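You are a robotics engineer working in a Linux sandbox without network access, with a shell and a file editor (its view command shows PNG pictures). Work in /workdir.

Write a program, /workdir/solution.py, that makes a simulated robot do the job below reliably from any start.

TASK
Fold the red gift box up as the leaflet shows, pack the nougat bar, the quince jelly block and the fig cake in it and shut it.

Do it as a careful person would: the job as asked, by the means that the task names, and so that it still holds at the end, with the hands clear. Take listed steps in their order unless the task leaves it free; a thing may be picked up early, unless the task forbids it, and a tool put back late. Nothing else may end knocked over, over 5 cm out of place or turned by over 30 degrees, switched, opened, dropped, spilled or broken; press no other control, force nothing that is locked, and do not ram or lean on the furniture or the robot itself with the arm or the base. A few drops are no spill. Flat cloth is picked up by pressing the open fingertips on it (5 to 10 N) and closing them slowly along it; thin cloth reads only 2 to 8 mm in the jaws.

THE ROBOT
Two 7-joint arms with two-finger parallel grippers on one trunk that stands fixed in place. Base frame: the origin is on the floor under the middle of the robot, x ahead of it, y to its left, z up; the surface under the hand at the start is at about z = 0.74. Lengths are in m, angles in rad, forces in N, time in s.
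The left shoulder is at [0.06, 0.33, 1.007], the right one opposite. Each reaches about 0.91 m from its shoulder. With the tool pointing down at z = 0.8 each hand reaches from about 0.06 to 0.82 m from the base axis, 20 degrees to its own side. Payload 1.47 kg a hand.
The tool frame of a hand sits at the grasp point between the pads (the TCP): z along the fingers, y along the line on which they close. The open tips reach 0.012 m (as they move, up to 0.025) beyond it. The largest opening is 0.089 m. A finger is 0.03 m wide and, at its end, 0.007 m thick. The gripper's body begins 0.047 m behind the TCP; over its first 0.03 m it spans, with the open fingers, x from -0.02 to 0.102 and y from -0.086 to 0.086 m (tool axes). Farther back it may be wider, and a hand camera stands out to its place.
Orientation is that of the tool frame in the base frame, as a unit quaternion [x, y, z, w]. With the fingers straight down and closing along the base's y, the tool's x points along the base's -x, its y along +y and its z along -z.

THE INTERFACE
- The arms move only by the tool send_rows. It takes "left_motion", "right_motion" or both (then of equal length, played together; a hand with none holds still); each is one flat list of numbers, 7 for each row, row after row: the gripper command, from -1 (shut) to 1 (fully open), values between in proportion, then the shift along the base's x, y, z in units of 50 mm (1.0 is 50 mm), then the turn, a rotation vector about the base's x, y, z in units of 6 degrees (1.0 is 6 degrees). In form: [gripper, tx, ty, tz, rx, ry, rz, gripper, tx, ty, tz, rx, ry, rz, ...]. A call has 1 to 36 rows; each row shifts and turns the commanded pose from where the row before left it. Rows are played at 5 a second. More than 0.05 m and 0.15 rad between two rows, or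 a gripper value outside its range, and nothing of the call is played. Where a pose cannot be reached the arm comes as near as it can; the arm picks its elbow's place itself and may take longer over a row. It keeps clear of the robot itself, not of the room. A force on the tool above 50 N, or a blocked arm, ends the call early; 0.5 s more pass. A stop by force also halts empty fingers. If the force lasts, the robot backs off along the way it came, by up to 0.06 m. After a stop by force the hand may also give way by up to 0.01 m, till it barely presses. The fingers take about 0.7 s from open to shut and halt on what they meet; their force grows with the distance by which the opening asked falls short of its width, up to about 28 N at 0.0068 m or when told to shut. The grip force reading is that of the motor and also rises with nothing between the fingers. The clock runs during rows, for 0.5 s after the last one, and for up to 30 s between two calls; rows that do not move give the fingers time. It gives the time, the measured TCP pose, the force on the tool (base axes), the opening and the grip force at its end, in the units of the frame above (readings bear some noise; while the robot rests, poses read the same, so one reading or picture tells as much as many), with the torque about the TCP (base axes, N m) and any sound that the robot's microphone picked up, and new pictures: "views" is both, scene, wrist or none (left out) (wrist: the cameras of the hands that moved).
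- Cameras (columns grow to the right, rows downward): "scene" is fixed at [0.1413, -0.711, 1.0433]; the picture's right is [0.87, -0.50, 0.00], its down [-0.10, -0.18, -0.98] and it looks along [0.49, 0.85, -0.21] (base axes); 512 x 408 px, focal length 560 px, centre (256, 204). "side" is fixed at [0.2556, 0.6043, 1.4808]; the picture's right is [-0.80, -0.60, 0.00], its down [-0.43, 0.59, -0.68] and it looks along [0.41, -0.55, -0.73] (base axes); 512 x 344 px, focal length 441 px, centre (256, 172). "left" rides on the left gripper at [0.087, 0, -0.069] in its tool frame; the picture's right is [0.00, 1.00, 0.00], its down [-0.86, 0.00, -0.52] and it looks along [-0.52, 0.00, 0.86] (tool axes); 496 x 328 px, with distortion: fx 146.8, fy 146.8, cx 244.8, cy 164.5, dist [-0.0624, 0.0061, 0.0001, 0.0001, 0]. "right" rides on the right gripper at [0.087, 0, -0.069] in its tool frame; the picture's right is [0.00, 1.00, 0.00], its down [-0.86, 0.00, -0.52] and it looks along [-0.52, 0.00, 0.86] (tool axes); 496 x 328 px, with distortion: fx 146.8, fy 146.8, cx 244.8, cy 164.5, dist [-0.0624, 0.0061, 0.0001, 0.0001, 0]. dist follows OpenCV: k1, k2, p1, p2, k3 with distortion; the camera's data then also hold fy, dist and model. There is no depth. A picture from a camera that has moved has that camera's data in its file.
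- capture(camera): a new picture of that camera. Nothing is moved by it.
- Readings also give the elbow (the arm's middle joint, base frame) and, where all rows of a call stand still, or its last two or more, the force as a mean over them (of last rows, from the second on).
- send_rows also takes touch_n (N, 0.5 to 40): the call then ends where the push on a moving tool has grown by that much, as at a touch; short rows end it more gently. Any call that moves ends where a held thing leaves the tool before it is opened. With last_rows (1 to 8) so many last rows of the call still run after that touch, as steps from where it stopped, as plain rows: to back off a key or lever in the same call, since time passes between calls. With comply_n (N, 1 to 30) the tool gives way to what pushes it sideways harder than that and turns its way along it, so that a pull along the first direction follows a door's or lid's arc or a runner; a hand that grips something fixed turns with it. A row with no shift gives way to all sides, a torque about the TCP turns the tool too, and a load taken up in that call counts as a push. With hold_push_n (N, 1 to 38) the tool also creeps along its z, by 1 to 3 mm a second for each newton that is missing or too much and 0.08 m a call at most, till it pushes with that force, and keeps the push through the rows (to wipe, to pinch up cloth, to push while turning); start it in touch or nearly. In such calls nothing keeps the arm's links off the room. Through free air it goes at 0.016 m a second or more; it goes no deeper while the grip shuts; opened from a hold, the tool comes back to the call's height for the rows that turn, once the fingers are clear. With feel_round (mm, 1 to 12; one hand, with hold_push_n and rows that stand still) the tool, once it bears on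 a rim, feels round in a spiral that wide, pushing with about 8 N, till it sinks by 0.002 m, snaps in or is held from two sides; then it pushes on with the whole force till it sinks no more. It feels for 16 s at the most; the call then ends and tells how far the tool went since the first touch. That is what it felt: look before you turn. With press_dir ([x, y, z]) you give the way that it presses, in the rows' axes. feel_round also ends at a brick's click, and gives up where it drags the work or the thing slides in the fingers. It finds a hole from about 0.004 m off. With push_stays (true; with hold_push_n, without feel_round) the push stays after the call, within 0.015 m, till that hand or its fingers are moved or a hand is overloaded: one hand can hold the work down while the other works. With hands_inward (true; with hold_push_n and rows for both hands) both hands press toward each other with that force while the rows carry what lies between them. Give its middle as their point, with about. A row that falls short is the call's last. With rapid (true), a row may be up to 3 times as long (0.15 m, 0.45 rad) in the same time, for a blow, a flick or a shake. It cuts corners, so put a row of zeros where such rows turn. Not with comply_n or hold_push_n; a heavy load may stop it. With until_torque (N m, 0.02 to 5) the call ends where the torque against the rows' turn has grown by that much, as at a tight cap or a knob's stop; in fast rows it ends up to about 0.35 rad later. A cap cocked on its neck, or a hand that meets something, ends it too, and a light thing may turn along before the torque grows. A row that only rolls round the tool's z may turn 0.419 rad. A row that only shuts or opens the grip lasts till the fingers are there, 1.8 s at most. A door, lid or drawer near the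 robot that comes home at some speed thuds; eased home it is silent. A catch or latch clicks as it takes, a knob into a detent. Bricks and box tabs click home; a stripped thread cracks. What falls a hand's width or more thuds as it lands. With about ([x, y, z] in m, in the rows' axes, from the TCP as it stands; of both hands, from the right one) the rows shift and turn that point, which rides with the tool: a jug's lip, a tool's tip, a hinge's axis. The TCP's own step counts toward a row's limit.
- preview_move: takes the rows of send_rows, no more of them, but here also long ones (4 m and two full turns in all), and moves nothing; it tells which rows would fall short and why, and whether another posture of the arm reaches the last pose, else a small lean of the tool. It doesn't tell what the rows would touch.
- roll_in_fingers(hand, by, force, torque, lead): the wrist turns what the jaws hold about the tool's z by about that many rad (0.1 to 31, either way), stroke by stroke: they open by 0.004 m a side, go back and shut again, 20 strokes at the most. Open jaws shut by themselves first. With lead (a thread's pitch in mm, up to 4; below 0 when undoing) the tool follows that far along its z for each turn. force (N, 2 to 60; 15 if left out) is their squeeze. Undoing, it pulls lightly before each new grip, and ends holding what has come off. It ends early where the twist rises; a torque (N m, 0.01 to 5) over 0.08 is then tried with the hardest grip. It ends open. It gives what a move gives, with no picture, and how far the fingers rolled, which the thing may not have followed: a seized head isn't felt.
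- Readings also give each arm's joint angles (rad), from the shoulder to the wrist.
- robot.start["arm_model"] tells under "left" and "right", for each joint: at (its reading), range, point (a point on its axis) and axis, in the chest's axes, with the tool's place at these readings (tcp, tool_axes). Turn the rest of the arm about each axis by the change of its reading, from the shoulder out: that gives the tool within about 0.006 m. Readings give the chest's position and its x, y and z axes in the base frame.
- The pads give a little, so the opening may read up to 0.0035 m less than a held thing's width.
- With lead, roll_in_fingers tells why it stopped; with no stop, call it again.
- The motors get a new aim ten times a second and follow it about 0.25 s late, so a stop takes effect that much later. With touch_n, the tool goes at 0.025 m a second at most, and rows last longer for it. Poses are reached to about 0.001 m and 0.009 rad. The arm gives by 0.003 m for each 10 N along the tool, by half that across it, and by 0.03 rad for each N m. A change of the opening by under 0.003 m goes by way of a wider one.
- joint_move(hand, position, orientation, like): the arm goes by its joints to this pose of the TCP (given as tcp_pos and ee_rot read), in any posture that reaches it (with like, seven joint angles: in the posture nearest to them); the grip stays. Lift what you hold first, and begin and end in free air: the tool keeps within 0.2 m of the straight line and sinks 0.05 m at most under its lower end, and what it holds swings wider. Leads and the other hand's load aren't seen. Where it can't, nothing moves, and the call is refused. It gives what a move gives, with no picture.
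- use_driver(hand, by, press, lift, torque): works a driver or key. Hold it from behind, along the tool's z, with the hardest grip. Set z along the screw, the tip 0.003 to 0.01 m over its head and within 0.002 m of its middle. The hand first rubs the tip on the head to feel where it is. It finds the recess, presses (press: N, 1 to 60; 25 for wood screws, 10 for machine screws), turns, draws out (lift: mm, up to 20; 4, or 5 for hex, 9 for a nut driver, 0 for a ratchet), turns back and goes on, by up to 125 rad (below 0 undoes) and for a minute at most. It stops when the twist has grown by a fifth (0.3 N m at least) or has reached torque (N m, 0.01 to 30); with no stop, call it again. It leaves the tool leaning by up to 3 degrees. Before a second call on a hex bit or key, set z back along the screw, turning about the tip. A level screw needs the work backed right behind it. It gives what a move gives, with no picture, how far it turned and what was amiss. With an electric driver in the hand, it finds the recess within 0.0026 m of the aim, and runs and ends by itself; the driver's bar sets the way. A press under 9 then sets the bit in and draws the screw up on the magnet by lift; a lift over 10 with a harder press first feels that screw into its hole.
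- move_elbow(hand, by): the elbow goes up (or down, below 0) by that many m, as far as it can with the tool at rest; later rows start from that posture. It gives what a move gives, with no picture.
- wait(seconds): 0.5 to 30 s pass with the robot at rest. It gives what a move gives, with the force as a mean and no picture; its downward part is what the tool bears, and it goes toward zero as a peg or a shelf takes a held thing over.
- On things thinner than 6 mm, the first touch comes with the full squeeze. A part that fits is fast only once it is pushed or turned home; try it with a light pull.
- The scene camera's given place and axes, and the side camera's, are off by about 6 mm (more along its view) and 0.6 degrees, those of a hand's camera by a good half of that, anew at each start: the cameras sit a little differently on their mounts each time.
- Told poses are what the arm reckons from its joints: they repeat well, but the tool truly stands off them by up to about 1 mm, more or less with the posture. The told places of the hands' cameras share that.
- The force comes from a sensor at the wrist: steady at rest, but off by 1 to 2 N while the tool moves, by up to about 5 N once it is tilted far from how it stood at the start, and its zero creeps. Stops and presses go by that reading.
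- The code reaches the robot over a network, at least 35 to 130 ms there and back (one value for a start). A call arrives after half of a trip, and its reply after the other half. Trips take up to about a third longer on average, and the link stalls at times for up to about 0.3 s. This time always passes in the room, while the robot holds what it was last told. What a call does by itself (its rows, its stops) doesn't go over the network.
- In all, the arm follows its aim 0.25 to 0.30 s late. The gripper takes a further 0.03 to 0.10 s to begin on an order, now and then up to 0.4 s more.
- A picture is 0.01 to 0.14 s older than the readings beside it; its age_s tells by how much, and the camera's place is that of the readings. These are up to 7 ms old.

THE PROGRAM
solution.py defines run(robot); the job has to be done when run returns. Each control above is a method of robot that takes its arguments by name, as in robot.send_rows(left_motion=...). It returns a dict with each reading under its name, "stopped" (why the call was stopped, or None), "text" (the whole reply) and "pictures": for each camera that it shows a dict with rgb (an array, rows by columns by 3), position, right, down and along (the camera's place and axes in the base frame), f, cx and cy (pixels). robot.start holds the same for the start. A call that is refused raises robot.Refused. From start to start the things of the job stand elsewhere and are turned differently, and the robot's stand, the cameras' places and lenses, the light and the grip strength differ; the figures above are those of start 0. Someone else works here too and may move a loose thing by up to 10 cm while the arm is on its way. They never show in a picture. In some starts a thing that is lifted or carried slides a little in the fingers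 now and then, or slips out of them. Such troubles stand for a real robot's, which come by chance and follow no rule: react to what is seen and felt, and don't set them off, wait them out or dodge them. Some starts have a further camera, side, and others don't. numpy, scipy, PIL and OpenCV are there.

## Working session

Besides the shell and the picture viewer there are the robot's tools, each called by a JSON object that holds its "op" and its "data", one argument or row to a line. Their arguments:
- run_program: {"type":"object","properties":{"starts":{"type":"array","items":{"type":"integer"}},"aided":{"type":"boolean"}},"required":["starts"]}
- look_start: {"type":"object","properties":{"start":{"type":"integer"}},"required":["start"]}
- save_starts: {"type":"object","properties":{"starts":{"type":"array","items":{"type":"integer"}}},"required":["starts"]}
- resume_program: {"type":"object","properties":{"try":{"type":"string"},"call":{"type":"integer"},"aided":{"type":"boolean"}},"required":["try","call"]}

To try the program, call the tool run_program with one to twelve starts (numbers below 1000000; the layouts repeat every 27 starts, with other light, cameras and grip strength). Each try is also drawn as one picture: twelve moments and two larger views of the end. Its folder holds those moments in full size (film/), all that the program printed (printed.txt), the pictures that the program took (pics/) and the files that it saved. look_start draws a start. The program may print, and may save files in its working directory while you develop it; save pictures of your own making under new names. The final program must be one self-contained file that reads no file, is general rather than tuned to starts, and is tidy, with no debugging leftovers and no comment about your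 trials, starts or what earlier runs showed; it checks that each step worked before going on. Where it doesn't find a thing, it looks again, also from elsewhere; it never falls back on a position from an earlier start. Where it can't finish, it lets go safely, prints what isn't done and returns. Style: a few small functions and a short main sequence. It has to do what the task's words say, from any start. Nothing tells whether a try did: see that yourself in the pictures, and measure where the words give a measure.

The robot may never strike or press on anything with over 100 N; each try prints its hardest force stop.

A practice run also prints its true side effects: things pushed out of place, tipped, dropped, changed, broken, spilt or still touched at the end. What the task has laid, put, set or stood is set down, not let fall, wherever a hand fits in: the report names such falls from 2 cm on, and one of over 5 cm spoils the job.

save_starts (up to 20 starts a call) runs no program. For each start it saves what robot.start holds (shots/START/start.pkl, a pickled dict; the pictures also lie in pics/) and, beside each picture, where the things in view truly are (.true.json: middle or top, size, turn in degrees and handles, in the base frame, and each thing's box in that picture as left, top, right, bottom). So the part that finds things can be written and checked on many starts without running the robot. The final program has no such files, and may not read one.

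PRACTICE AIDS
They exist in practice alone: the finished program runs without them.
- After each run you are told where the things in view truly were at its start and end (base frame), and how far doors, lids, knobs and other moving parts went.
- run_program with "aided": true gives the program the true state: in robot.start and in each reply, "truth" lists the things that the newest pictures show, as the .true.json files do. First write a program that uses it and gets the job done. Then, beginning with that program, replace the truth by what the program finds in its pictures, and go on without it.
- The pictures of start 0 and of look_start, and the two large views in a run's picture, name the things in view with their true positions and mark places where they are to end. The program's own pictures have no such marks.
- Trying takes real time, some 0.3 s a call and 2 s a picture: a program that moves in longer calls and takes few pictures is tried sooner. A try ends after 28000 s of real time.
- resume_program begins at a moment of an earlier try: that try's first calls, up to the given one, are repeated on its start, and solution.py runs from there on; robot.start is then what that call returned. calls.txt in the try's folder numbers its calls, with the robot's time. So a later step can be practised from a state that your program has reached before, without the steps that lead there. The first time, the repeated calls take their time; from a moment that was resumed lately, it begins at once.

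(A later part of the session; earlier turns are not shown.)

{"op": "run_program", "data": {
  "starts": [0,1,2,4],
  "aided": true
}}

```text
start 0: the program ran to its end; ended at 800 s after 359 calls; force stops 0; side effects: none; picture: runs/051_start0/film.png
truly, at the start (base frame, m): red gift box middle [0.572, 0.085, 0.741], turned -66.0 degrees; nougat bar middle [0.51, -0.229, 0.748], turned 87.0 degrees; red gift box inside top [0.576, 0.087, 0.743], turned -66.0 degrees; quince jelly block middle [0.456, -0.127, 0.748], turned -152.0 degrees; fig cake middle [0.802, 0.304, 0.748], turned -94.0 degrees; long peg middle [0.619, -0.4, 0.798], turned 90.0 degrees; short peg middle [0.571, -0.4, 0.778], turned 90.0 degrees; long peg middle [0.619, -0.436, 0.798], turned 90.0 degrees; short peg middle [0.571, -0.436, 0.778], turned 90.0 degrees; red gift box left front ear middle [0.461, 0.145, 0.741], turned to -0.0 degrees (shut 90.0, open 0.0); red gift box left wall top middle [0.51, 0.222, 0.741], turned to -0.0 degrees (shut 90.0, open 0.0); red gift box left outer wall middle [0.525, 0.19, 0.741], turned to -0.0 degrees (shut 90.0, open 0.0); red gift box left inner wall middle [0.496, 0.253, 0.741], turned to -0.0 degrees (shut 90.0, open 0.0); long peg middle [0.619, -0.472, 0.798], turned 90.0 degrees; red gift box right inner wall middle [0.648, -0.082, 0.741], turned to -0.0 degrees (shut 90.0, open 0.0); short peg middle [0.571, -0.472, 0.778], turned 90.0 degrees
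truly, at the end (base frame, m): red gift box middle [0.513, 0.097, 0.741], turned -107.0 degrees; nougat bar middle [0.513, 0.101, 0.751], turned -126.0 degrees; red gift box inside top [0.517, 0.096, 0.743], turned -107.0 degrees; quince jelly block middle [0.473, -0.068, 0.748], turned -103.0 degrees; fig cake middle [0.802, 0.304, 0.748], turned -94.0 degrees; red gift box tuck flap middle [0.578, 0.077, 0.92], turned to 18.8 degrees (shut 90.0, open 0.0); red gift box lid middle [0.575, 0.078, 0.848], turned to -0.9 degrees (shut 90.0, open 0.0); red gift box left lid wing middle [0.603, 0.169, 0.847], turned to 0.0 degrees (shut 90.0, open 0.0); red gift box right lid wing middle [0.547, -0.012, 0.847], turned to 0.0 degrees (shut 90.0, open 0.0); red gift box left wall top middle [0.537, 0.174, 0.805], turned to 85.0 degrees (shut 90.0, open 0.0); red gift box left back ear middle [0.567, 0.165, 0.774], turned to 89.4 degrees (shut 90.0, open 0.0); red gift box left inner wall middle [0.536, 0.17, 0.774], turned to 94.3 degrees (shut 90.0, open 0.0); red gift box right inner wall middle [0.482, -0.005, 0.808], turned to 51.6 degrees (shut 90.0, open 0.0); red gift box back wall middle [0.563, 0.082, 0.773], turned to 80.9 degrees (shut 90.0, open 0.0); red gift box left outer wall middle [0.538, 0.177, 0.773], turned to 89.5 degrees (shut 90.0, open 0.0); red gift box left front ear middle [0.51, 0.182, 0.773], turned to 89.3 degrees (shut 90.0, open 0.0)
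truly, parts that move: red gift box left front ear turns from 90 (shut) to 0 (open) degrees: -0 at the start, -13.3 to 163.3 on the way, 89.3 at the end; red gift box left wall top turns from 90 (shut) to 0 (open) degrees: -0 at the start, -0.1 to 87.5 on the way, 85 at the end; red gift box left outer wall turns from 90 (shut) to 0 (open) degrees: -0 at the start, -0 to 91 on the way, 89.5 at the end; red gift box left inner wall turns from 90 (shut) to 0 (open) degrees: -0 at the start, -0.1 to 97.2 on the way, 94.3 at the end; red gift box right inner wall turns from 90 (shut) to 0 (open) degrees: -0 at the start, -0 to 88.6 on the way, 51.6 at the end; red gift box left back ear turns from 90 (shut) to 0 (open) degrees: 0 at the start, -22.8 to 161.9 on the way, 89.4 at the end; red gift box front wall turns from 90 (shut) to 0 (open) degrees: 0 at the start, 0 to 141.4 on the way, 86.7 at the end; red gift box right front ear turns from 90 (shut) to 0 (open) degrees: -0 at the start, -13.3 to 162.3 on the way, 88.8 at the end

start 1: the program ran to its end; ended at 704 s after 302 calls; force stops 1, the hardest at 50 N; side effects: gift box front is still touched; gift box flap is still touched; picture: runs/051_start1/film.png
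truly, at the start (base frame, m): red gift box middle [0.476, 0.035, 0.741], turned 149.0 degrees; nougat bar middle [0.412, -0.255, 0.748], turned 139.0 degrees; red gift box inside top [0.474, 0.032, 0.743], turned 149.0 degrees; quince jelly block middle [0.594, -0.206, 0.748], turned 20.0 degrees; fig cake middle [0.76, 0.266, 0.748], turned 99.0 degrees; red gift box right front ear middle [0.43, 0.152, 0.741], turned to -0.0 degrees (shut 90.0, open 0.0); red gift box right wall top middle [0.348, 0.113, 0.741], turned to -0.0 degrees (shut 90.0, open 0.0); red gift box right outer wall middle [0.378, 0.095, 0.741], turned to -0.0 degrees (shut 90.0, open 0.0); red gift box right inner wall middle [0.319, 0.13, 0.741], turned to -0.0 degrees (shut 90.0, open 0.0); red gift box front wall middle [0.516, 0.101, 0.741], turned to -0.0 degrees (shut 90.0, open 0.0); red gift box tuck flap middle [0.358, -0.159, 0.741], turned to -0.0 degrees (shut 90.0, open 0.0); red gift box left lid wing middle [0.477, -0.146, 0.741], turned to 0.0 degrees (shut 90.0, open 0.0); red gift box lid middle [0.396, -0.097, 0.741], turned to -0.0 degrees (shut 90.0, open 0.0); red gift box right back ear middle [0.351, 0.022, 0.741], turned to 0.0 degrees (shut 90.0, open 0.0); cross head middle [0.525, 0.395, 0.753], turned 135.0 degrees; red gift box left back ear middle [0.522, -0.082, 0.741], turned to 0.0 degrees (shut 90.0, open 0.0)
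truly, at the end (base frame, m): red gift box middle [0.455, 0.069, 0.741], turned -89.0 degrees; nougat bar middle [0.5, -0.266, 0.748], turned -180.0 degrees; red gift box inside top [0.459, 0.069, 0.743], turned -89.0 degrees; quince jelly block middle [0.594, -0.206, 0.748], turned 20.0 degrees; fig cake middle [0.76, 0.266, 0.748], turned 99.0 degrees; red gift box front wall middle [0.406, 0.068, 0.773], turned to 86.4 degrees (shut 90.0, open 0.0); red gift box left front ear middle [0.423, 0.158, 0.772], turned to 61.5 degrees (shut 90.0, open 0.0); red gift box tuck flap middle [0.442, 0.069, 0.78], turned to -55.8 degrees (shut 90.0, open 0.0); red gift box left outer wall middle [0.453, 0.184, 0.742], turned to 0.2 degrees (shut 90.0, open 0.0); red gift box left lid wing middle [0.501, 0.154, 0.79], turned to -57.9 degrees (shut 90.0, open 0.0); red gift box lid middle [0.506, 0.07, 0.771], turned to 154.0 degrees (shut 90.0, open 0.0); red gift box left wall top middle [0.453, 0.219, 0.742], turned to -0.1 degrees (shut 90.0, open 0.0); red gift box back wall middle [0.526, 0.07, 0.762], turned to 39.4 degrees (shut 90.0, open 0.0); red gift box right front ear middle [0.423, -0.024, 0.772], turned to 50.8 degrees (shut 90.0, open 0.0); red gift box left back ear middle [0.523, 0.17, 0.76], turned to -0.7 degrees (shut 90.0, open 0.0); red gift box left inner wall middle [0.453, 0.253, 0.742], turned to -0.1 degrees (shut 90.0, open 0.0)
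truly, parts that move: red gift box right front ear turns from 90 (shut) to 0 (open) degrees: -0 at the start, -21.7 to 105.2 on the way, 50.8 at the end; red gift box right wall top turns from 90 (shut) to 0 (open) degrees: -0 at the start, -1.5 to 13.5 on the way, -1.2 at the end; red gift box right outer wall turns from 90 (shut) to 0 (open) degrees: -0 at the start, -0.1 to 1.1 on the way, 0.9 at the end; red gift box right inner wall turns from 90 (shut) to 0 (open) degrees: -0 at the start, -0.1 to 47.8 on the way, 20.3 at the end; red gift box front wall turns from 90 (shut) to 0 (open) degrees: -0 at the start, -0 to 146 on the way, 86.4 at the end; red gift box tuck flap turns from 90 (shut) to 0 (open) degrees: -0 at the start, -84.3 to 32.9 on the way, -55.8 at the end; red gift box left lid wing turns from 90 (shut) to 0 (open) degrees: 0 at the start, -66.8 to 0 on the way, -57.9 at the end; red gift box lid turns from 90 (shut) to 0 (open) degrees: -0 at the start, -0.1 to 157.7 on the way, 154 at the end

start 2: the program ran to its end; ended at 969 s after 471 calls; force stops 0; side effects: none; picture: runs/051_start2/film.png
truly, at the start (base frame, m): red gift box middle [0.569, -0.012, 0.741], turned -90.0 degrees; nougat bar middle [0.437, -0.216, 0.748], turned 90.0 degrees; red gift box inside top [0.573, -0.012, 0.743], turned -90.0 degrees; quince jelly block middle [0.728, -0.229, 0.748], turned 119.0 degrees; fig cake middle [0.751, 0.193, 0.748], turned -3.0 degrees; long peg middle [0.619, -0.5, 0.798], turned 90.0 degrees; short peg middle [0.571, -0.5, 0.778], turned 90.0 degrees; long peg middle [0.619, -0.536, 0.798], turned 90.0 degrees; short peg middle [0.571, -0.536, 0.778], turned 90.0 degrees; red gift box right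 inner wall middle [0.568, -0.196, 0.741], turned to -0.0 degrees (shut 90.0, open 0.0); long peg middle [0.619, -0.572, 0.798], turned 90.0 degrees; red gift box left front ear middle [0.493, 0.088, 0.741], turned to -0.0 degrees (shut 90.0, open 0.0); short peg middle [0.571, -0.572, 0.778], turned 90.0 degrees; red gift box right wall top middle [0.568, -0.162, 0.741], turned to -0.0 degrees (shut 90.0, open 0.0); red gift box left inner wall middle [0.569, 0.172, 0.741], turned to -0.0 degrees (shut 90.0, open 0.0); red gift box left wall top middle [0.569, 0.138, 0.741], turned to -0.0 degrees (shut 90.0, open 0.0)
truly, at the end (base frame, m): red gift box middle [0.498, -0.061, 0.741], turned -103.0 degrees; nougat bar middle [0.506, -0.046, 0.751], turned -122.0 degrees; red gift box inside top [0.502, -0.062, 0.743], turned -103.0 degrees; quince jelly block middle [0.444, -0.255, 0.748], turned -104.0 degrees; fig cake middle [0.751, 0.193, 0.748], turned -3.0 degrees; red gift box right lid wing middle [0.54, -0.169, 0.847], turned to 0.0 degrees (shut 90.0, open 0.0); red gift box right wall top middle [0.48, -0.139, 0.805], turned to 82.8 degrees (shut 90.0, open 0.0); red gift box left lid wing middle [0.584, 0.016, 0.847], turned to 0.0 degrees (shut 90.0, open 0.0); red gift box right outer wall middle [0.479, -0.143, 0.773], turned to 89.5 degrees (shut 90.0, open 0.0); red gift box right front ear middle [0.453, -0.133, 0.772], turned to 89.4 degrees (shut 90.0, open 0.0); red gift box right inner wall middle [0.481, -0.136, 0.775], turned to 96.5 degrees (shut 90.0, open 0.0); red gift box right back ear middle [0.511, -0.147, 0.774], turned to 89.5 degrees (shut 90.0, open 0.0); red gift box tuck flap middle [0.567, -0.078, 0.919], turned to 19.4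 degrees (shut 90.0, open 0.0); red gift box left inner wall middle [0.524, 0.044, 0.81], turned to 50.9 degrees (shut 90.0, open 0.0); red gift box lid middle [0.562, -0.077, 0.848], turned to -1.0 degrees (shut 90.0, open 0.0); red gift box left wall top middle [0.529, 0.066, 0.786], turned to 45.7 degrees (shut 90.0, open 0.0)
truly, parts that move: red gift box right inner wall turns from 90 (shut) to 0 (open) degrees: -0 at the start, -0.1 to 109.9 on the way, 96.5 at the end; red gift box left front ear turns from 90 (shut) to 0 (open) degrees: -0 at the start, -16.9 to 160.3 on the way, 89.2 at the end; red gift box right wall top turns from 90 (shut) to 0 (open) degrees: -0 at the start, -0.1 to 82.8 on the way, 82.8 at the end; red gift box left inner wall turns from 90 (shut) to 0 (open) degrees: -0 at the start, -0 to 92.2 on the way, 50.9 at the end; red gift box left wall top turns from 90 (shut) to 0 (open) degrees: -0 at the start, -0 to 87.6 on the way, 45.7 at the end; red gift box left outer wall turns from 90 (shut) to 0 (open) degrees: -0 at the start, -0.1 to 91 on the way, 41 at the end; red gift box right front ear turns from 90 (shut) to 0 (open) degrees: -0 at the start, -16.9 to 161.4 on the way, 89.4 at the end; red gift box right outer wall turns from 90 (shut) to 0 (open) degrees: -0 at the start, -0.1 to 90.9 on the way, 89.5 at the end

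start 4: the program ran to its end; ended at 238 s after 182 calls; force stops 0; side effects: none; picture: runs/051_start4/film.png
truly, at the start (base frame, m): red gift box middle [0.561, -0.011, 0.741], turned 18.0 degrees; nougat bar middle [0.637, -0.19, 0.748], turned 103.0 degrees; red gift box inside top [0.559, -0.007, 0.743], turned 18.0 degrees; quince jelly block middle [0.732, -0.157, 0.748], turned 157.0 degrees; fig cake middle [0.539, 0.357, 0.748], turned -6.0 degrees; long peg middle [0.569, -0.4, 0.798], turned 90.0 degrees; short peg middle [0.521, -0.4, 0.778], turned 90.0 degrees; long peg middle [0.569, -0.436, 0.798], turned 90.0 degrees; red gift box tuck flap middle [0.489, 0.205, 0.741], turned to -0.0 degrees (shut 90.0, open 0.0); red gift box left lid wing middle [0.422, 0.105, 0.741], turned to 0.0 degrees (shut 90.0, open 0.0); short peg middle [0.521, -0.436, 0.778], turned 90.0 degrees; red gift box lid middle [0.512, 0.136, 0.741], turned to -0.0 degrees (shut 90.0, open 0.0); red gift box left front ear middle [0.49, -0.115, 0.741], turned to -0.0 degrees (shut 90.0, open 0.0); long peg middle [0.569, -0.472, 0.798], turned 90.0 degrees; short peg middle [0.521, -0.472, 0.778], turned 90.0 degrees; red gift box left back ear middle [0.442, 0.03, 0.741], turned to 0.0 degrees (shut 90.0, open 0.0)
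truly, at the end (base frame, m): red gift box middle [0.561, -0.011, 0.741], turned 18.0 degrees; nougat bar middle [0.709, -0.23, 0.748], turned -180.0 degrees; red gift box inside top [0.559, -0.007, 0.743], turned 18.0 degrees; quince jelly block middle [0.73, -0.169, 0.748], turned 180.0 degrees; fig cake middle [0.539, 0.357, 0.748], turned -6.0 degrees; red gift box right front ear middle [0.68, -0.052, 0.741], turned to -0.0 degrees (shut 90.0, open 0.0); red gift box front wall middle [0.585, -0.085, 0.741], turned to 0.0 degrees (shut 90.0, open 0.0); red gift box lid middle [0.512, 0.136, 0.741], turned to -0.0 degrees (shut 90.0, open 0.0); red gift box right lid wing middle [0.602, 0.165, 0.741], turned to 0.0 degrees (shut 90.0, open 0.0); red gift box back wall middle [0.536, 0.063, 0.741], turned to -0.0 degrees (shut 90.0, open 0.0); red gift box right back ear middle [0.632, 0.093, 0.741], turned to 0.0 degrees (shut 90.0, open 0.0); red gift box right outer wall middle [0.67, 0.025, 0.741], turned to -0.0 degrees (shut 90.0, open 0.0); red gift box right wall top middle [0.703, 0.036, 0.741], turned to -0.0 degrees (shut 90.0, open 0.0); red gift box tuck flap middle [0.489, 0.205, 0.741], turned to -0.0 degrees (shut 90.0, open 0.0); red gift box right inner wall middle [0.735, 0.047, 0.741], turned to -0.0 degrees (shut 90.0, open 0.0); red gift box left lid wing middle [0.422, 0.105, 0.741], turned to 0.0 degrees (shut 90.0, open 0.0)
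truly, parts that move: red gift box tuck flap turns from 90 (shut) to 0 (open) degrees: -0 at the start, -0 to -0 on the way, -0 at the end; red gift box left lid wing turns from 90 (shut) to 0 (open) degrees: 0 at the start, 0 to 0 on the way, 0 at the end; red gift box lid turns from 90 (shut) to 0 (open) degrees: -0 at the start, -0 to -0 on the way, -0 at the end; red gift box left front ear turns from 90 (shut) to 0 (open) degrees: -0 at the start, -0 to -0 on the way, -0 at the end; red gift box left back ear turns from 90 (shut) to 0 (open) degrees: 0 at the start, 0 to 0 on the way, 0 at the end; red gift box right lid wing turns from 90 (shut) to 0 (open) degrees: 0 at the start, 0 to 0 on the way, 0 at the end; red gift box back wall turns from 90 (shut) to 0 (open) degrees: -0 at the start, -0 to -0 on the way, -0 at the end; red gift box left wall top turns from 90 (shut) to 0 (open) degrees: -0 at the start, -0 to -0 on the way, -0 at the end
```

```bash
cd /workdir; for d in runs/051*; do echo $d $(wc -l < $d/log.txt); grep -v '^\[[0-9]*\] [lr]* \[\|peek\|spot' $d/log.txt | cut -c1-170; done
```

```text
runs/051_start0 72
[14] survey [572.0, 85.0, -66.0] [0.8, 0.2, 0.3] [0.0, 0.0, -1.0] [0.0, 0.0, 0.0] [0.0, 0.0, 4.0]
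[14] == make_room 16.1
[14] front 320.0 [470.0, 85.2, -90.0]
[27] take from 14 True r 1 0 27.5 38.0 2.4
[37] felt -0.5 -1.0
[41] == fold_long_walls 70.5
[107] == fold_sides 243.2
[126] pinch 11.6 0.1 [-0.6, 2.4, -2.3]
[138] pinch 10.4 1.4 [-0.6, 2.0, -2.1]
[165] pinch 12.5 0.8 [0.7, 0.6, 0.8]
[177] pinch 10.7 0.8 [0.4, 0.0, 1.0]
[222] STOP stopped in row 3 (right hand): the held thing left the tool; the commanded pose is now the measured one [-1.0, 1.2, 16.3] [-0.5, 2.4, 0.8]
[269] HEARD click
[283] == pack_sweets 664.8
[283] pack nougat bar right 0.0 0
[296] take from 283 True r 1 0 86.8 29.9 2.8
[300] laid [-0.2, -17.1, 19.2] [0.0, 0.5, 0.3]
[305] pack quince jelly block right 7.8 16
[318] take from 305 True r 0 16 175.0 57.7 8.4
[321] NOTE right hand out of reach, approached as far as the arm can: row 8 (row 8: joint 1 at its end (1 is at the shoulder); short by 0.008 m and 0.017 rad)
[322] laid [61.7, 12.9, 63.3] [0.3, -0.1, 1.7]
[324] NOTE right hand out of reach, approached as far as the arm can: row 1 (row 1: joint 1 at its end (1 is at the shoulder); short by 0.012 m and 0.017 rad)
[326] NOTE right hand out of reach, approached as far as the arm can: row 1 (row 1: joint 1 at its end (1 is at the shoulder); short by 0.015 m and 0.0 rad)
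[359] ^^^^^^^^^^^^^^^^
  File "/workdir/src/core.py", line 22, in insist
    if not any(step() for _ in range(tries)):
           ~~~^^^^^^^^^^^^^^^^^^^^^^^^^^^^^^
  File "/workdir/src/core.py", line 22, in <genexpr>
    if not any(step() for _ in range(tries)):
               ~~~~^^
  File "/workdir/src/main.py", line 136, in <lambda>
    insist(f'packing the {name}', lambda: pack(rig, box, table, name), 7)
                                          ~~~~^^^^^^^^^^^^^^^^^^^^^^^
  File "/workdir/src/carry.py", line 113, in pack
    place = table.seek(rig, name)
  File "/workdir/src/top.py", line 139, in seek
    raise Unfinished(f'finding the {name}')
core.Unfinished: finding the quince jelly block

runs/051_start1 61
[0] tuck 112
[14] survey [476.0, 35.0, 149.0] [0.8, 0.7, -0.5] [1.0, 0.0, 0.0] [-0.0, 0.0, -1.0] [2.0, 0.0, 0.0]
[14] == make_room 14.2
[14] front 320.0 [470.0, 70.0, -90.0]
[27] take from 14 True r 1 0 -40.8 30.0 3.0
[37] felt -1.0 -0.5
[47] felt -0.7 0.9
[58] felt -0.9 -0.8
[62] == fold_long_walls 98.8
[114] NOTE left hand out of reach, approached as far as the arm can: row 7 (row 7: joint 1 at its end (1 is at the shoulder); short by 0.02 m and 0.0 rad)
[120] STOP stopped in row 14 (left hand): the force on the tool passed its limit at 50 N (the readings are from after the [-0.9, -0.4, 5.3] [-0.5, -0.3, 1.3]
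[125] NOTE left hand out of reach, approached as far as the arm can: row 5 (row 5: joint 1 at its end (1 is at the shoulder); short by 0.013 m and 0.0 rad)
[130] == fold_sides 274.8
[166] pinch 19.5 23.2 [2.8, 15.6, 0.9]
[178] pinch 13.5 6.0 [1.6, 10.0, 2.0]
[205] pinch 20.4 24.9 [4.2, -19.6, 3.0]
[217] pinch 12.0 0.1 [2.3, -9.4, 1.3]
[298] STOP stopped in row 4 (right hand): the held thing left the tool; the commanded pose is now the measured one [1.7, -2.2, 4.1] [-2.2, 1.4, 2.0]
[302] Traceback (most recent call last):
  File "/workdir/dev/h.py", line 94, in play
    checkpoint(rig,box,table); log('==',stage.__name__,rig.reply['t']); stage(rig,box,table)
                                                                        ~~~~~^^^^^^^^^^^^^^^
  File "/workdir/src/main.py", line 127, in fold_sides
    fold_side(hand.other, box)
    ~~~~~~~~~^^^^^^^^^^^^^^^^^
  File "/workdir/src/main.py", line 116, in fold_side
    insist(f'locking the {hand.name} side wall', locked)
    ~~~~~~^^^^^^^^^^^^^^^^^^^^^^^^^^^^^^^^^^^^^^^^^^^^^^
  File "/workdir/src/core.py", line 23, in insist
    raise Unfinished(what)
core.Unfinished: locking the right side wall

runs/051_start2 85
[14] survey [569.0, -12.0, -90.0] [-0.5, -0.0, -0.1] [2.0, 0.0, 1.0] [-1.0, 2.0, 0.0] [-2.0, 1.0, 1.0]
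[14] == make_room 20.1
[14] front 320.0 [470.0, -70.0, -90.0]
[22] take from 14 False r 1 0 90.8 88.9 0.0
[36] take from 24 True r 1 0 90.0 30.0 2.7
[46] felt -1.4 -1.3
[50] == fold_long_walls 83.5
[102] NOTE right hand out of reach, approached as far as the arm can: row 7 (row 7: the arm is stretched; short by 0.005 m and 0.0 rad)
[116] == fold_sides 257.7
[135] pinch 11.7 0.5 [0.3, -1.2, 0.2]
[147] pinch 12.9 1.4 [-0.5, -0.8, 0.3]
[174] pinch 12.1 0.6 [1.2, 0.8, 0.8]
[186] pinch 12.5 1.3 [0.5, 0.5, 1.0]
[283] HEARD click
[287] NOTE right hand out of reach, approached as far as the arm can: row 4 (row 4: joint 1, 7 at its end (1 is at the shoulder); short by 0.01 m and 0.035 rad)
[293] == pack_sweets 680.9
[293] pack nougat bar right 2.5 0
[305] take from 293 True r 1 0 -0.8 30.0 2.8
[309] laid [-1.0, -18.4, 20.8] [-0.4, -0.1, 0.8]
[330] pack nougat bar left 82.5 0
[330] pack quince jelly block right 63.8 16
[335] take from 330 False r 1 -12 -60.8 88.9 0.0
[355] pack quince jelly block right 61.8 16
[357] NOTE right hand out of reach, approached as far as the arm can: row 26 (row 26: the arm is stretched; short by 0.005 m and 0.07 rad)
[368] take from 355 True r 1 0 110.0 37.8 3.3
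[374] pack quince jelly block right 26.8 16
[379] take from 374 False r 0 16 -13.7 88.9 0.1
[398] pack quince jelly block right 37.6 16
[410] take from 398 True r 1 -24 76.8 37.8 3.3
[416] pack quince jelly block right 26.8 16
[420] take from 416 False r 0 16 -13.6 88.9 0.1
[439] pack quince jelly block right 20.6 16
[444] take from 439 False r 0 16 -13.2 88.9 0.1
[463] pack quince jelly block right 29.5 16
[468] take from 463 False r 0 16 -16.5 88.9 0.0
[471] Traceback (most recent call last):
  File "/workdir/dev/h.py", line 94, in play
    checkpoint(rig,box,table); log('==',stage.__name__,rig.reply['t']); stage(rig,box,table)
                                                                        ~~~~~^^^^^^^^^^^^^^^
  File "/workdir/src/main.py", line 136, in pack_sweets
    insist(f'packing the {name}', lambda: pack(rig, box, table, name), 7)
    ~~~~~~^^^^^^^^^^^^^^^^^^^^^^^^^^^^^^^^^^^^^^^^^^^^^^^^^^^^^^^^^^^^^^^
  File "/workdir/src/core.py", line 23, in insist
    raise Unfinished(what)
core.Unfinished: packing the quince jelly block

runs/051_start4 51
[0] tuck 112
[14] survey [561.0, -11.0, 18.0] [-1.0, 1.1, 0.6] [0.0, 1.0, 0.0] [-1.0, 2.0, 1.0] [-2.0, 3.0, -0.0]
[14] == make_room 15.0
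[14] front 320.0 [470.0, -70.0, -90.0]
[26] take from 14 True r 1 0 103.2 29.9 3.1
[43] take from 30 True r 0 -12 68.0 56.1 2.4
[60] take from 47 True r 0 -12 90.8 56.1 2.8
[76] take from 64 True r 0 -12 88.2 56.1 2.1
[93] take from 80 True r 0 -12 88.2 56.1 2.8
[110] take from 97 True r 0 -12 85.8 56.1 3.0
[127] take from 114 True r 0 -12 87.5 56.1 2.0
[144] take from 131 True r 0 -12 88.2 56.1 2.5
[161] take from 148 True r 0 -12 89.0 56.1 2.3
[178] take from 165 True r 0 -12 86.8 56.1 2.8
[182] ^^^
  File "/workdir/src/main.py", line 24, in make_room
    insist('sliding the box into reach', slid, 7)
    ~~~~~~^^^^^^^^^^^^^^^^^^^^^^^^^^^^^^^^^^^^^^^
  File "/workdir/src/core.py", line 22, in insist
    if not any(step() for _ in range(tries)):
           ~~~^^^^^^^^^^^^^^^^^^^^^^^^^^^^^^
  File "/workdir/src/core.py", line 22, in <genexpr>
    if not any(step() for _ in range(tries)):
               ~~~~^^
  File "/workdir/src/main.py", line 17, in slid
    insist('clearing a space for the box', parked, 10)
    ~~~~~~^^^^^^^^^^^^^^^^^^^^^^^^^^^^^^^^^^^^^^^^^^^^
  File "/workdir/src/core.py", line 23, in insist
    raise Unfinished(what)
core.Unfinished: clearing a space for the box
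```

```bash
cd /workdir && ls && wc -l src/*.py dev/*.py
```

```text
dev
pics
runs
shots
solution.py
src
start0
tools
view
   168 src/carry.py
   215 src/core.py
   200 src/main.py
   266 src/see.py
   337 src/steps.py
   165 src/top.py
    41 dev/aid.py
    25 dev/arm.py
     8 dev/ctest.py
     9 dev/design1.py
    48 dev/fake.py
    96 dev/h.py
    69 dev/lib.py
    85 dev/model.py
    17 dev/mtest.py
    20 dev/postures.py
    32 dev/ptest.py
    20 dev/s2.py
   260 dev/steps_041.py
   360 dev/steps_045.py
   360 dev/steps_046.py
    23 dev/stest.py
    21 dev/ttest.py
    21 dev/v.py
    24 dev/vtest.py
  2890 total
```

```bash
cd /workdir && cat src/core.py
```

```text
import re

import numpy as np
from scipy.spatial.transform import Rotation as Rot

TABLE = 740.0
CARD = 3.0
TIP = 24.5
OPEN = 88.9
POSTURE = [0.7, -0.3, -0.3, 2.1, -0.1, 1.3, -2.6]


LOG = PEEK = print


class Unfinished(Exception):
    """A step could not be done."""


def insist(what, step, tries=3):
    """Repeats a step until it reports success."""
    if not any(step() for _ in range(tries)):
        raise Unfinished(what)


def sd(a):
    return np.sin(np.radians(a))


def cd(a):
    return np.cos(np.radians(a))


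def spin(a):
    return np.array([[cd(a), -sd(a)], [sd(a), cd(a)]])


def wrap(a, period=360):
    return (a + period / 2) % period - period / 2


def attitude(pose):
    """A pose is TCP x, y, z, the hand's lean along x and y, and the camera's bearing."""
    lx, ly, bearing = pose[3:]
    return Rot.from_rotvec([-ly, lx, 0], degrees=True) * Rot.from_euler('xz', [180, bearing], degrees=True)


def tip_reach(gap):
    """How far the fingertips stand out beyond the TCP at this opening."""
    return TIP - 54.4 + np.sqrt(55 ** 2 - (gap / 2 - 8.2) ** 2)


def rows_needed(a, b, step, turn):
    d = b - a
    return int(np.ceil(max(np.linalg.norm(d[:3]) / step, (np.hypot(*d[3:5]) + abs(d[5])) / turn, 1e-3) - 1e-6))


class Frame:
    """A place on the table; with side -1 its x axis is mirrored, so that +x is the left hand's side."""

    def __init__(self, x, y, yaw, side=1):
        self.origin, self.yaw, self.side = np.array([x, y, TABLE]), yaw, side
        self.axes = np.eye(3)
        self.axes[:2, :2] = spin(yaw) * [side, 1]

    def of(self, hand):
        return Frame(*self.origin[:2], self.yaw, hand.side)

    def point(self, q):
        return self.origin + np.asarray(q, float) @ self.axes.T

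    def local(self, p):
        return (p - self.origin) @ self.axes

    def pose(self, q, lean=(0, 0), turn=0, at=(0, 0, TIP)):
        """The pose that puts the tool's point `at` on q; turn swings the camera from the front inward."""
        pose = np.r_[0, 0, 0, self.axes[:2, :2] @ lean, self.yaw + 270 - self.side * turn]
        pose[:3] = self.point(q) - attitude(pose).apply(np.multiply(at, [1, self.side, 1]))
        return pose


ROOM = Frame(0, 0, -90)


class Hand:
    def __init__(self, rig, name, side):
        self.rig, self.name, self.side, self.loaded = rig, name, side, False
        self.gap = self.read('finger_gap') * 1000
        self.mount, self.wood = np.zeros(6), np.zeros(3)
        self.pose = np.r_[0, 0, 0, 0, 0, 180 - side * 150]
        self.sync()

    def read(self, key):
        return np.array(self.rig.reply[f'{self.name}_{key}'])

    def measured(self):
        rot = Rot.from_quat(self.read('ee_rot'))
        up = -rot.apply([0, 0, 1])
        lean = up[:2] / max(np.hypot(*up[:2]), 1e-9) * np.degrees(np.arccos(np.clip(up[2], -1, 1)))
        x = (Rot.from_rotvec([lean[1], -lean[0], 0], degrees=True) * rot).apply([1, 0, 0])
        bearing = self.pose[5] + wrap(np.degrees(np.arctan2(x[1], x[0])) - self.pose[5])
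        return np.r_[self.read('tcp_pos') * 1000, lean, bearing]

    def sync(self):
        self.pose = self.measured()

    def where(self, frame, at=(0, 0, TIP)):
        pose = self.measured()
        return frame.local(pose[:3] + attitude(pose).apply(np.multiply(at, [1, frame.side, 1])))

    def steps(self, way, step, turn):
        poses = [self.pose]
        for pose in way:
            poses += list(np.linspace(poses[-1], pose, rows_needed(poses[-1], pose, step, turn) + 1)[1:])
        return poses[1:]

    def rows(self, stages):
        poses = [self.pose] + [pose for pose, _ in stages]
        return [[np.clip(2 * gap / OPEN - 1, -1, 1), *((b - a)[:3] / 50),
                 *((attitude(b) * attitude(a).inv()).as_rotvec(degrees=True) / 6)]
                for a, (b, gap) in zip(poses, stages)]

    def follow(self, stages, **options):
        """Plays one row for each pair of pose and opening; False if the robot stopped on the way."""
        while stages:
            self.gap = stages[:36][-1][1]
            if self.rig.send({self.name + '_motion': self.rows(stages[:36])}, **options):
                self.pose, stages = stages[:36][-1][0], stages[36:]
                if 'out of reach' in self.rig.reply['text']:
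                    self.sync()
                continue
            self.sync()
            slip = re.search(r'row (\d+).*left the tool', self.rig.reply['stopped'])
            if not slip or self.loaded:
                return False
            (pose, gap), *stages = stages[int(slip[1]) - 1:]
            stages = [(p, gap) for p in self.steps([pose], 15, 5)] + stages
        if 'hold_push_n' in options:
            self.sync()
        return True

    def go(self, *way, gap=None, step=30, turn=8, rest=0, **options):
        poses = self.steps(way, step, turn)
        poses += (poses[-1:] or [self.pose]) * rest
        return self.follow([(pose, self.gap if gap is None else gap) for pose in poses], **options)

    def fly(self, *way, **options):
        """Moves through free air and takes out what the arm is left short."""
        done = self.go(*way, **options)
        self.sync()
        if done and np.linalg.norm((self.pose - way[-1])[:3]) > 0.5:
            done = self.go(way[-1])
        return done

    def touch(self, pose, force=2, step=1.0):
        """Creeps toward the pose; True if something was met."""
        return not self.go(pose, touch_n=force, step=step)

    def jump(self, pose, like):
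        """Goes by the joints, which also settles the arm's posture."""
        try:
            self.rig.reply = self.rig.robot.joint_move(hand=self.name, position=list(pose[:3] / 1000),
                                                       orientation=list(attitude(pose).as_quat()), like=list(like))
            self.pose = pose
        except self.rig.robot.Refused:
            self.go(pose)
        self.sync()

    def shifted(self, d):
        return self.pose + np.r_[d, 0, 0, 0]

    def rise(self, height):
        self.sync()
        self.go(self.shifted([0, 0, max(TABLE + height - self.pose[2], 1)]), step=20)
        self.sync()


class Rig:
    def __init__(self, robot):
        self.robot, self.reply, self.clicks = robot, robot.start, 0
        self.left, self.right = Hand(self, 'left', -1), Hand(self, 'right', 1)
        self.left.other, self.right.other = self.right, self.left
        self.hands = self.left, self.right

    def nearest(self, place):
        return self.left if place[1] > 0 else self.right

    def send(self, motions, **options):
        flat = {k: [float(v) for row in rows for v in row] for k, rows in motions.items()}
        self.reply = self.robot.send_rows(**flat, **options)
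        self.clicks += 'click' in str(self.reply.get('heard'))
        return not self.reply['stopped']

    def wait(self, seconds):
        self.reply = self.robot.wait(seconds=seconds)

    def both(self, poses, gap=0, step=30, rest=0, **options):
        """Moves the two hands together; poses lists pairs of left and right poses."""
        ways = [[], []]
        for pair in poses:
            starts = [way[-1] if way else hand.pose for way, hand in zip(ways, self.hands)]
            n = max(rows_needed(a, b, step, 8) for a, b in zip(starts, pair))
            for way, a, b in zip(ways, starts, pair):
                way += list(np.linspace(a, b, n + 1)[1:])
        ways = [way + way[-1:] * rest for way in ways]
        for k in range(0, len(ways[0]), 36):
            parts = [[(pose, gap) for pose in way[k:k + 36]] for way in ways]
            done = self.send({h.name + '_motion': h.rows(part) for h, part in zip(self.hands, parts)}, **options)
            for hand, part in zip(self.hands, parts):
                hand.pose, hand.gap = part[-1]
                if not done or 'out of reach' in self.reply['text']:
                    hand.sync()
            if not done:
                return False
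        return True
```

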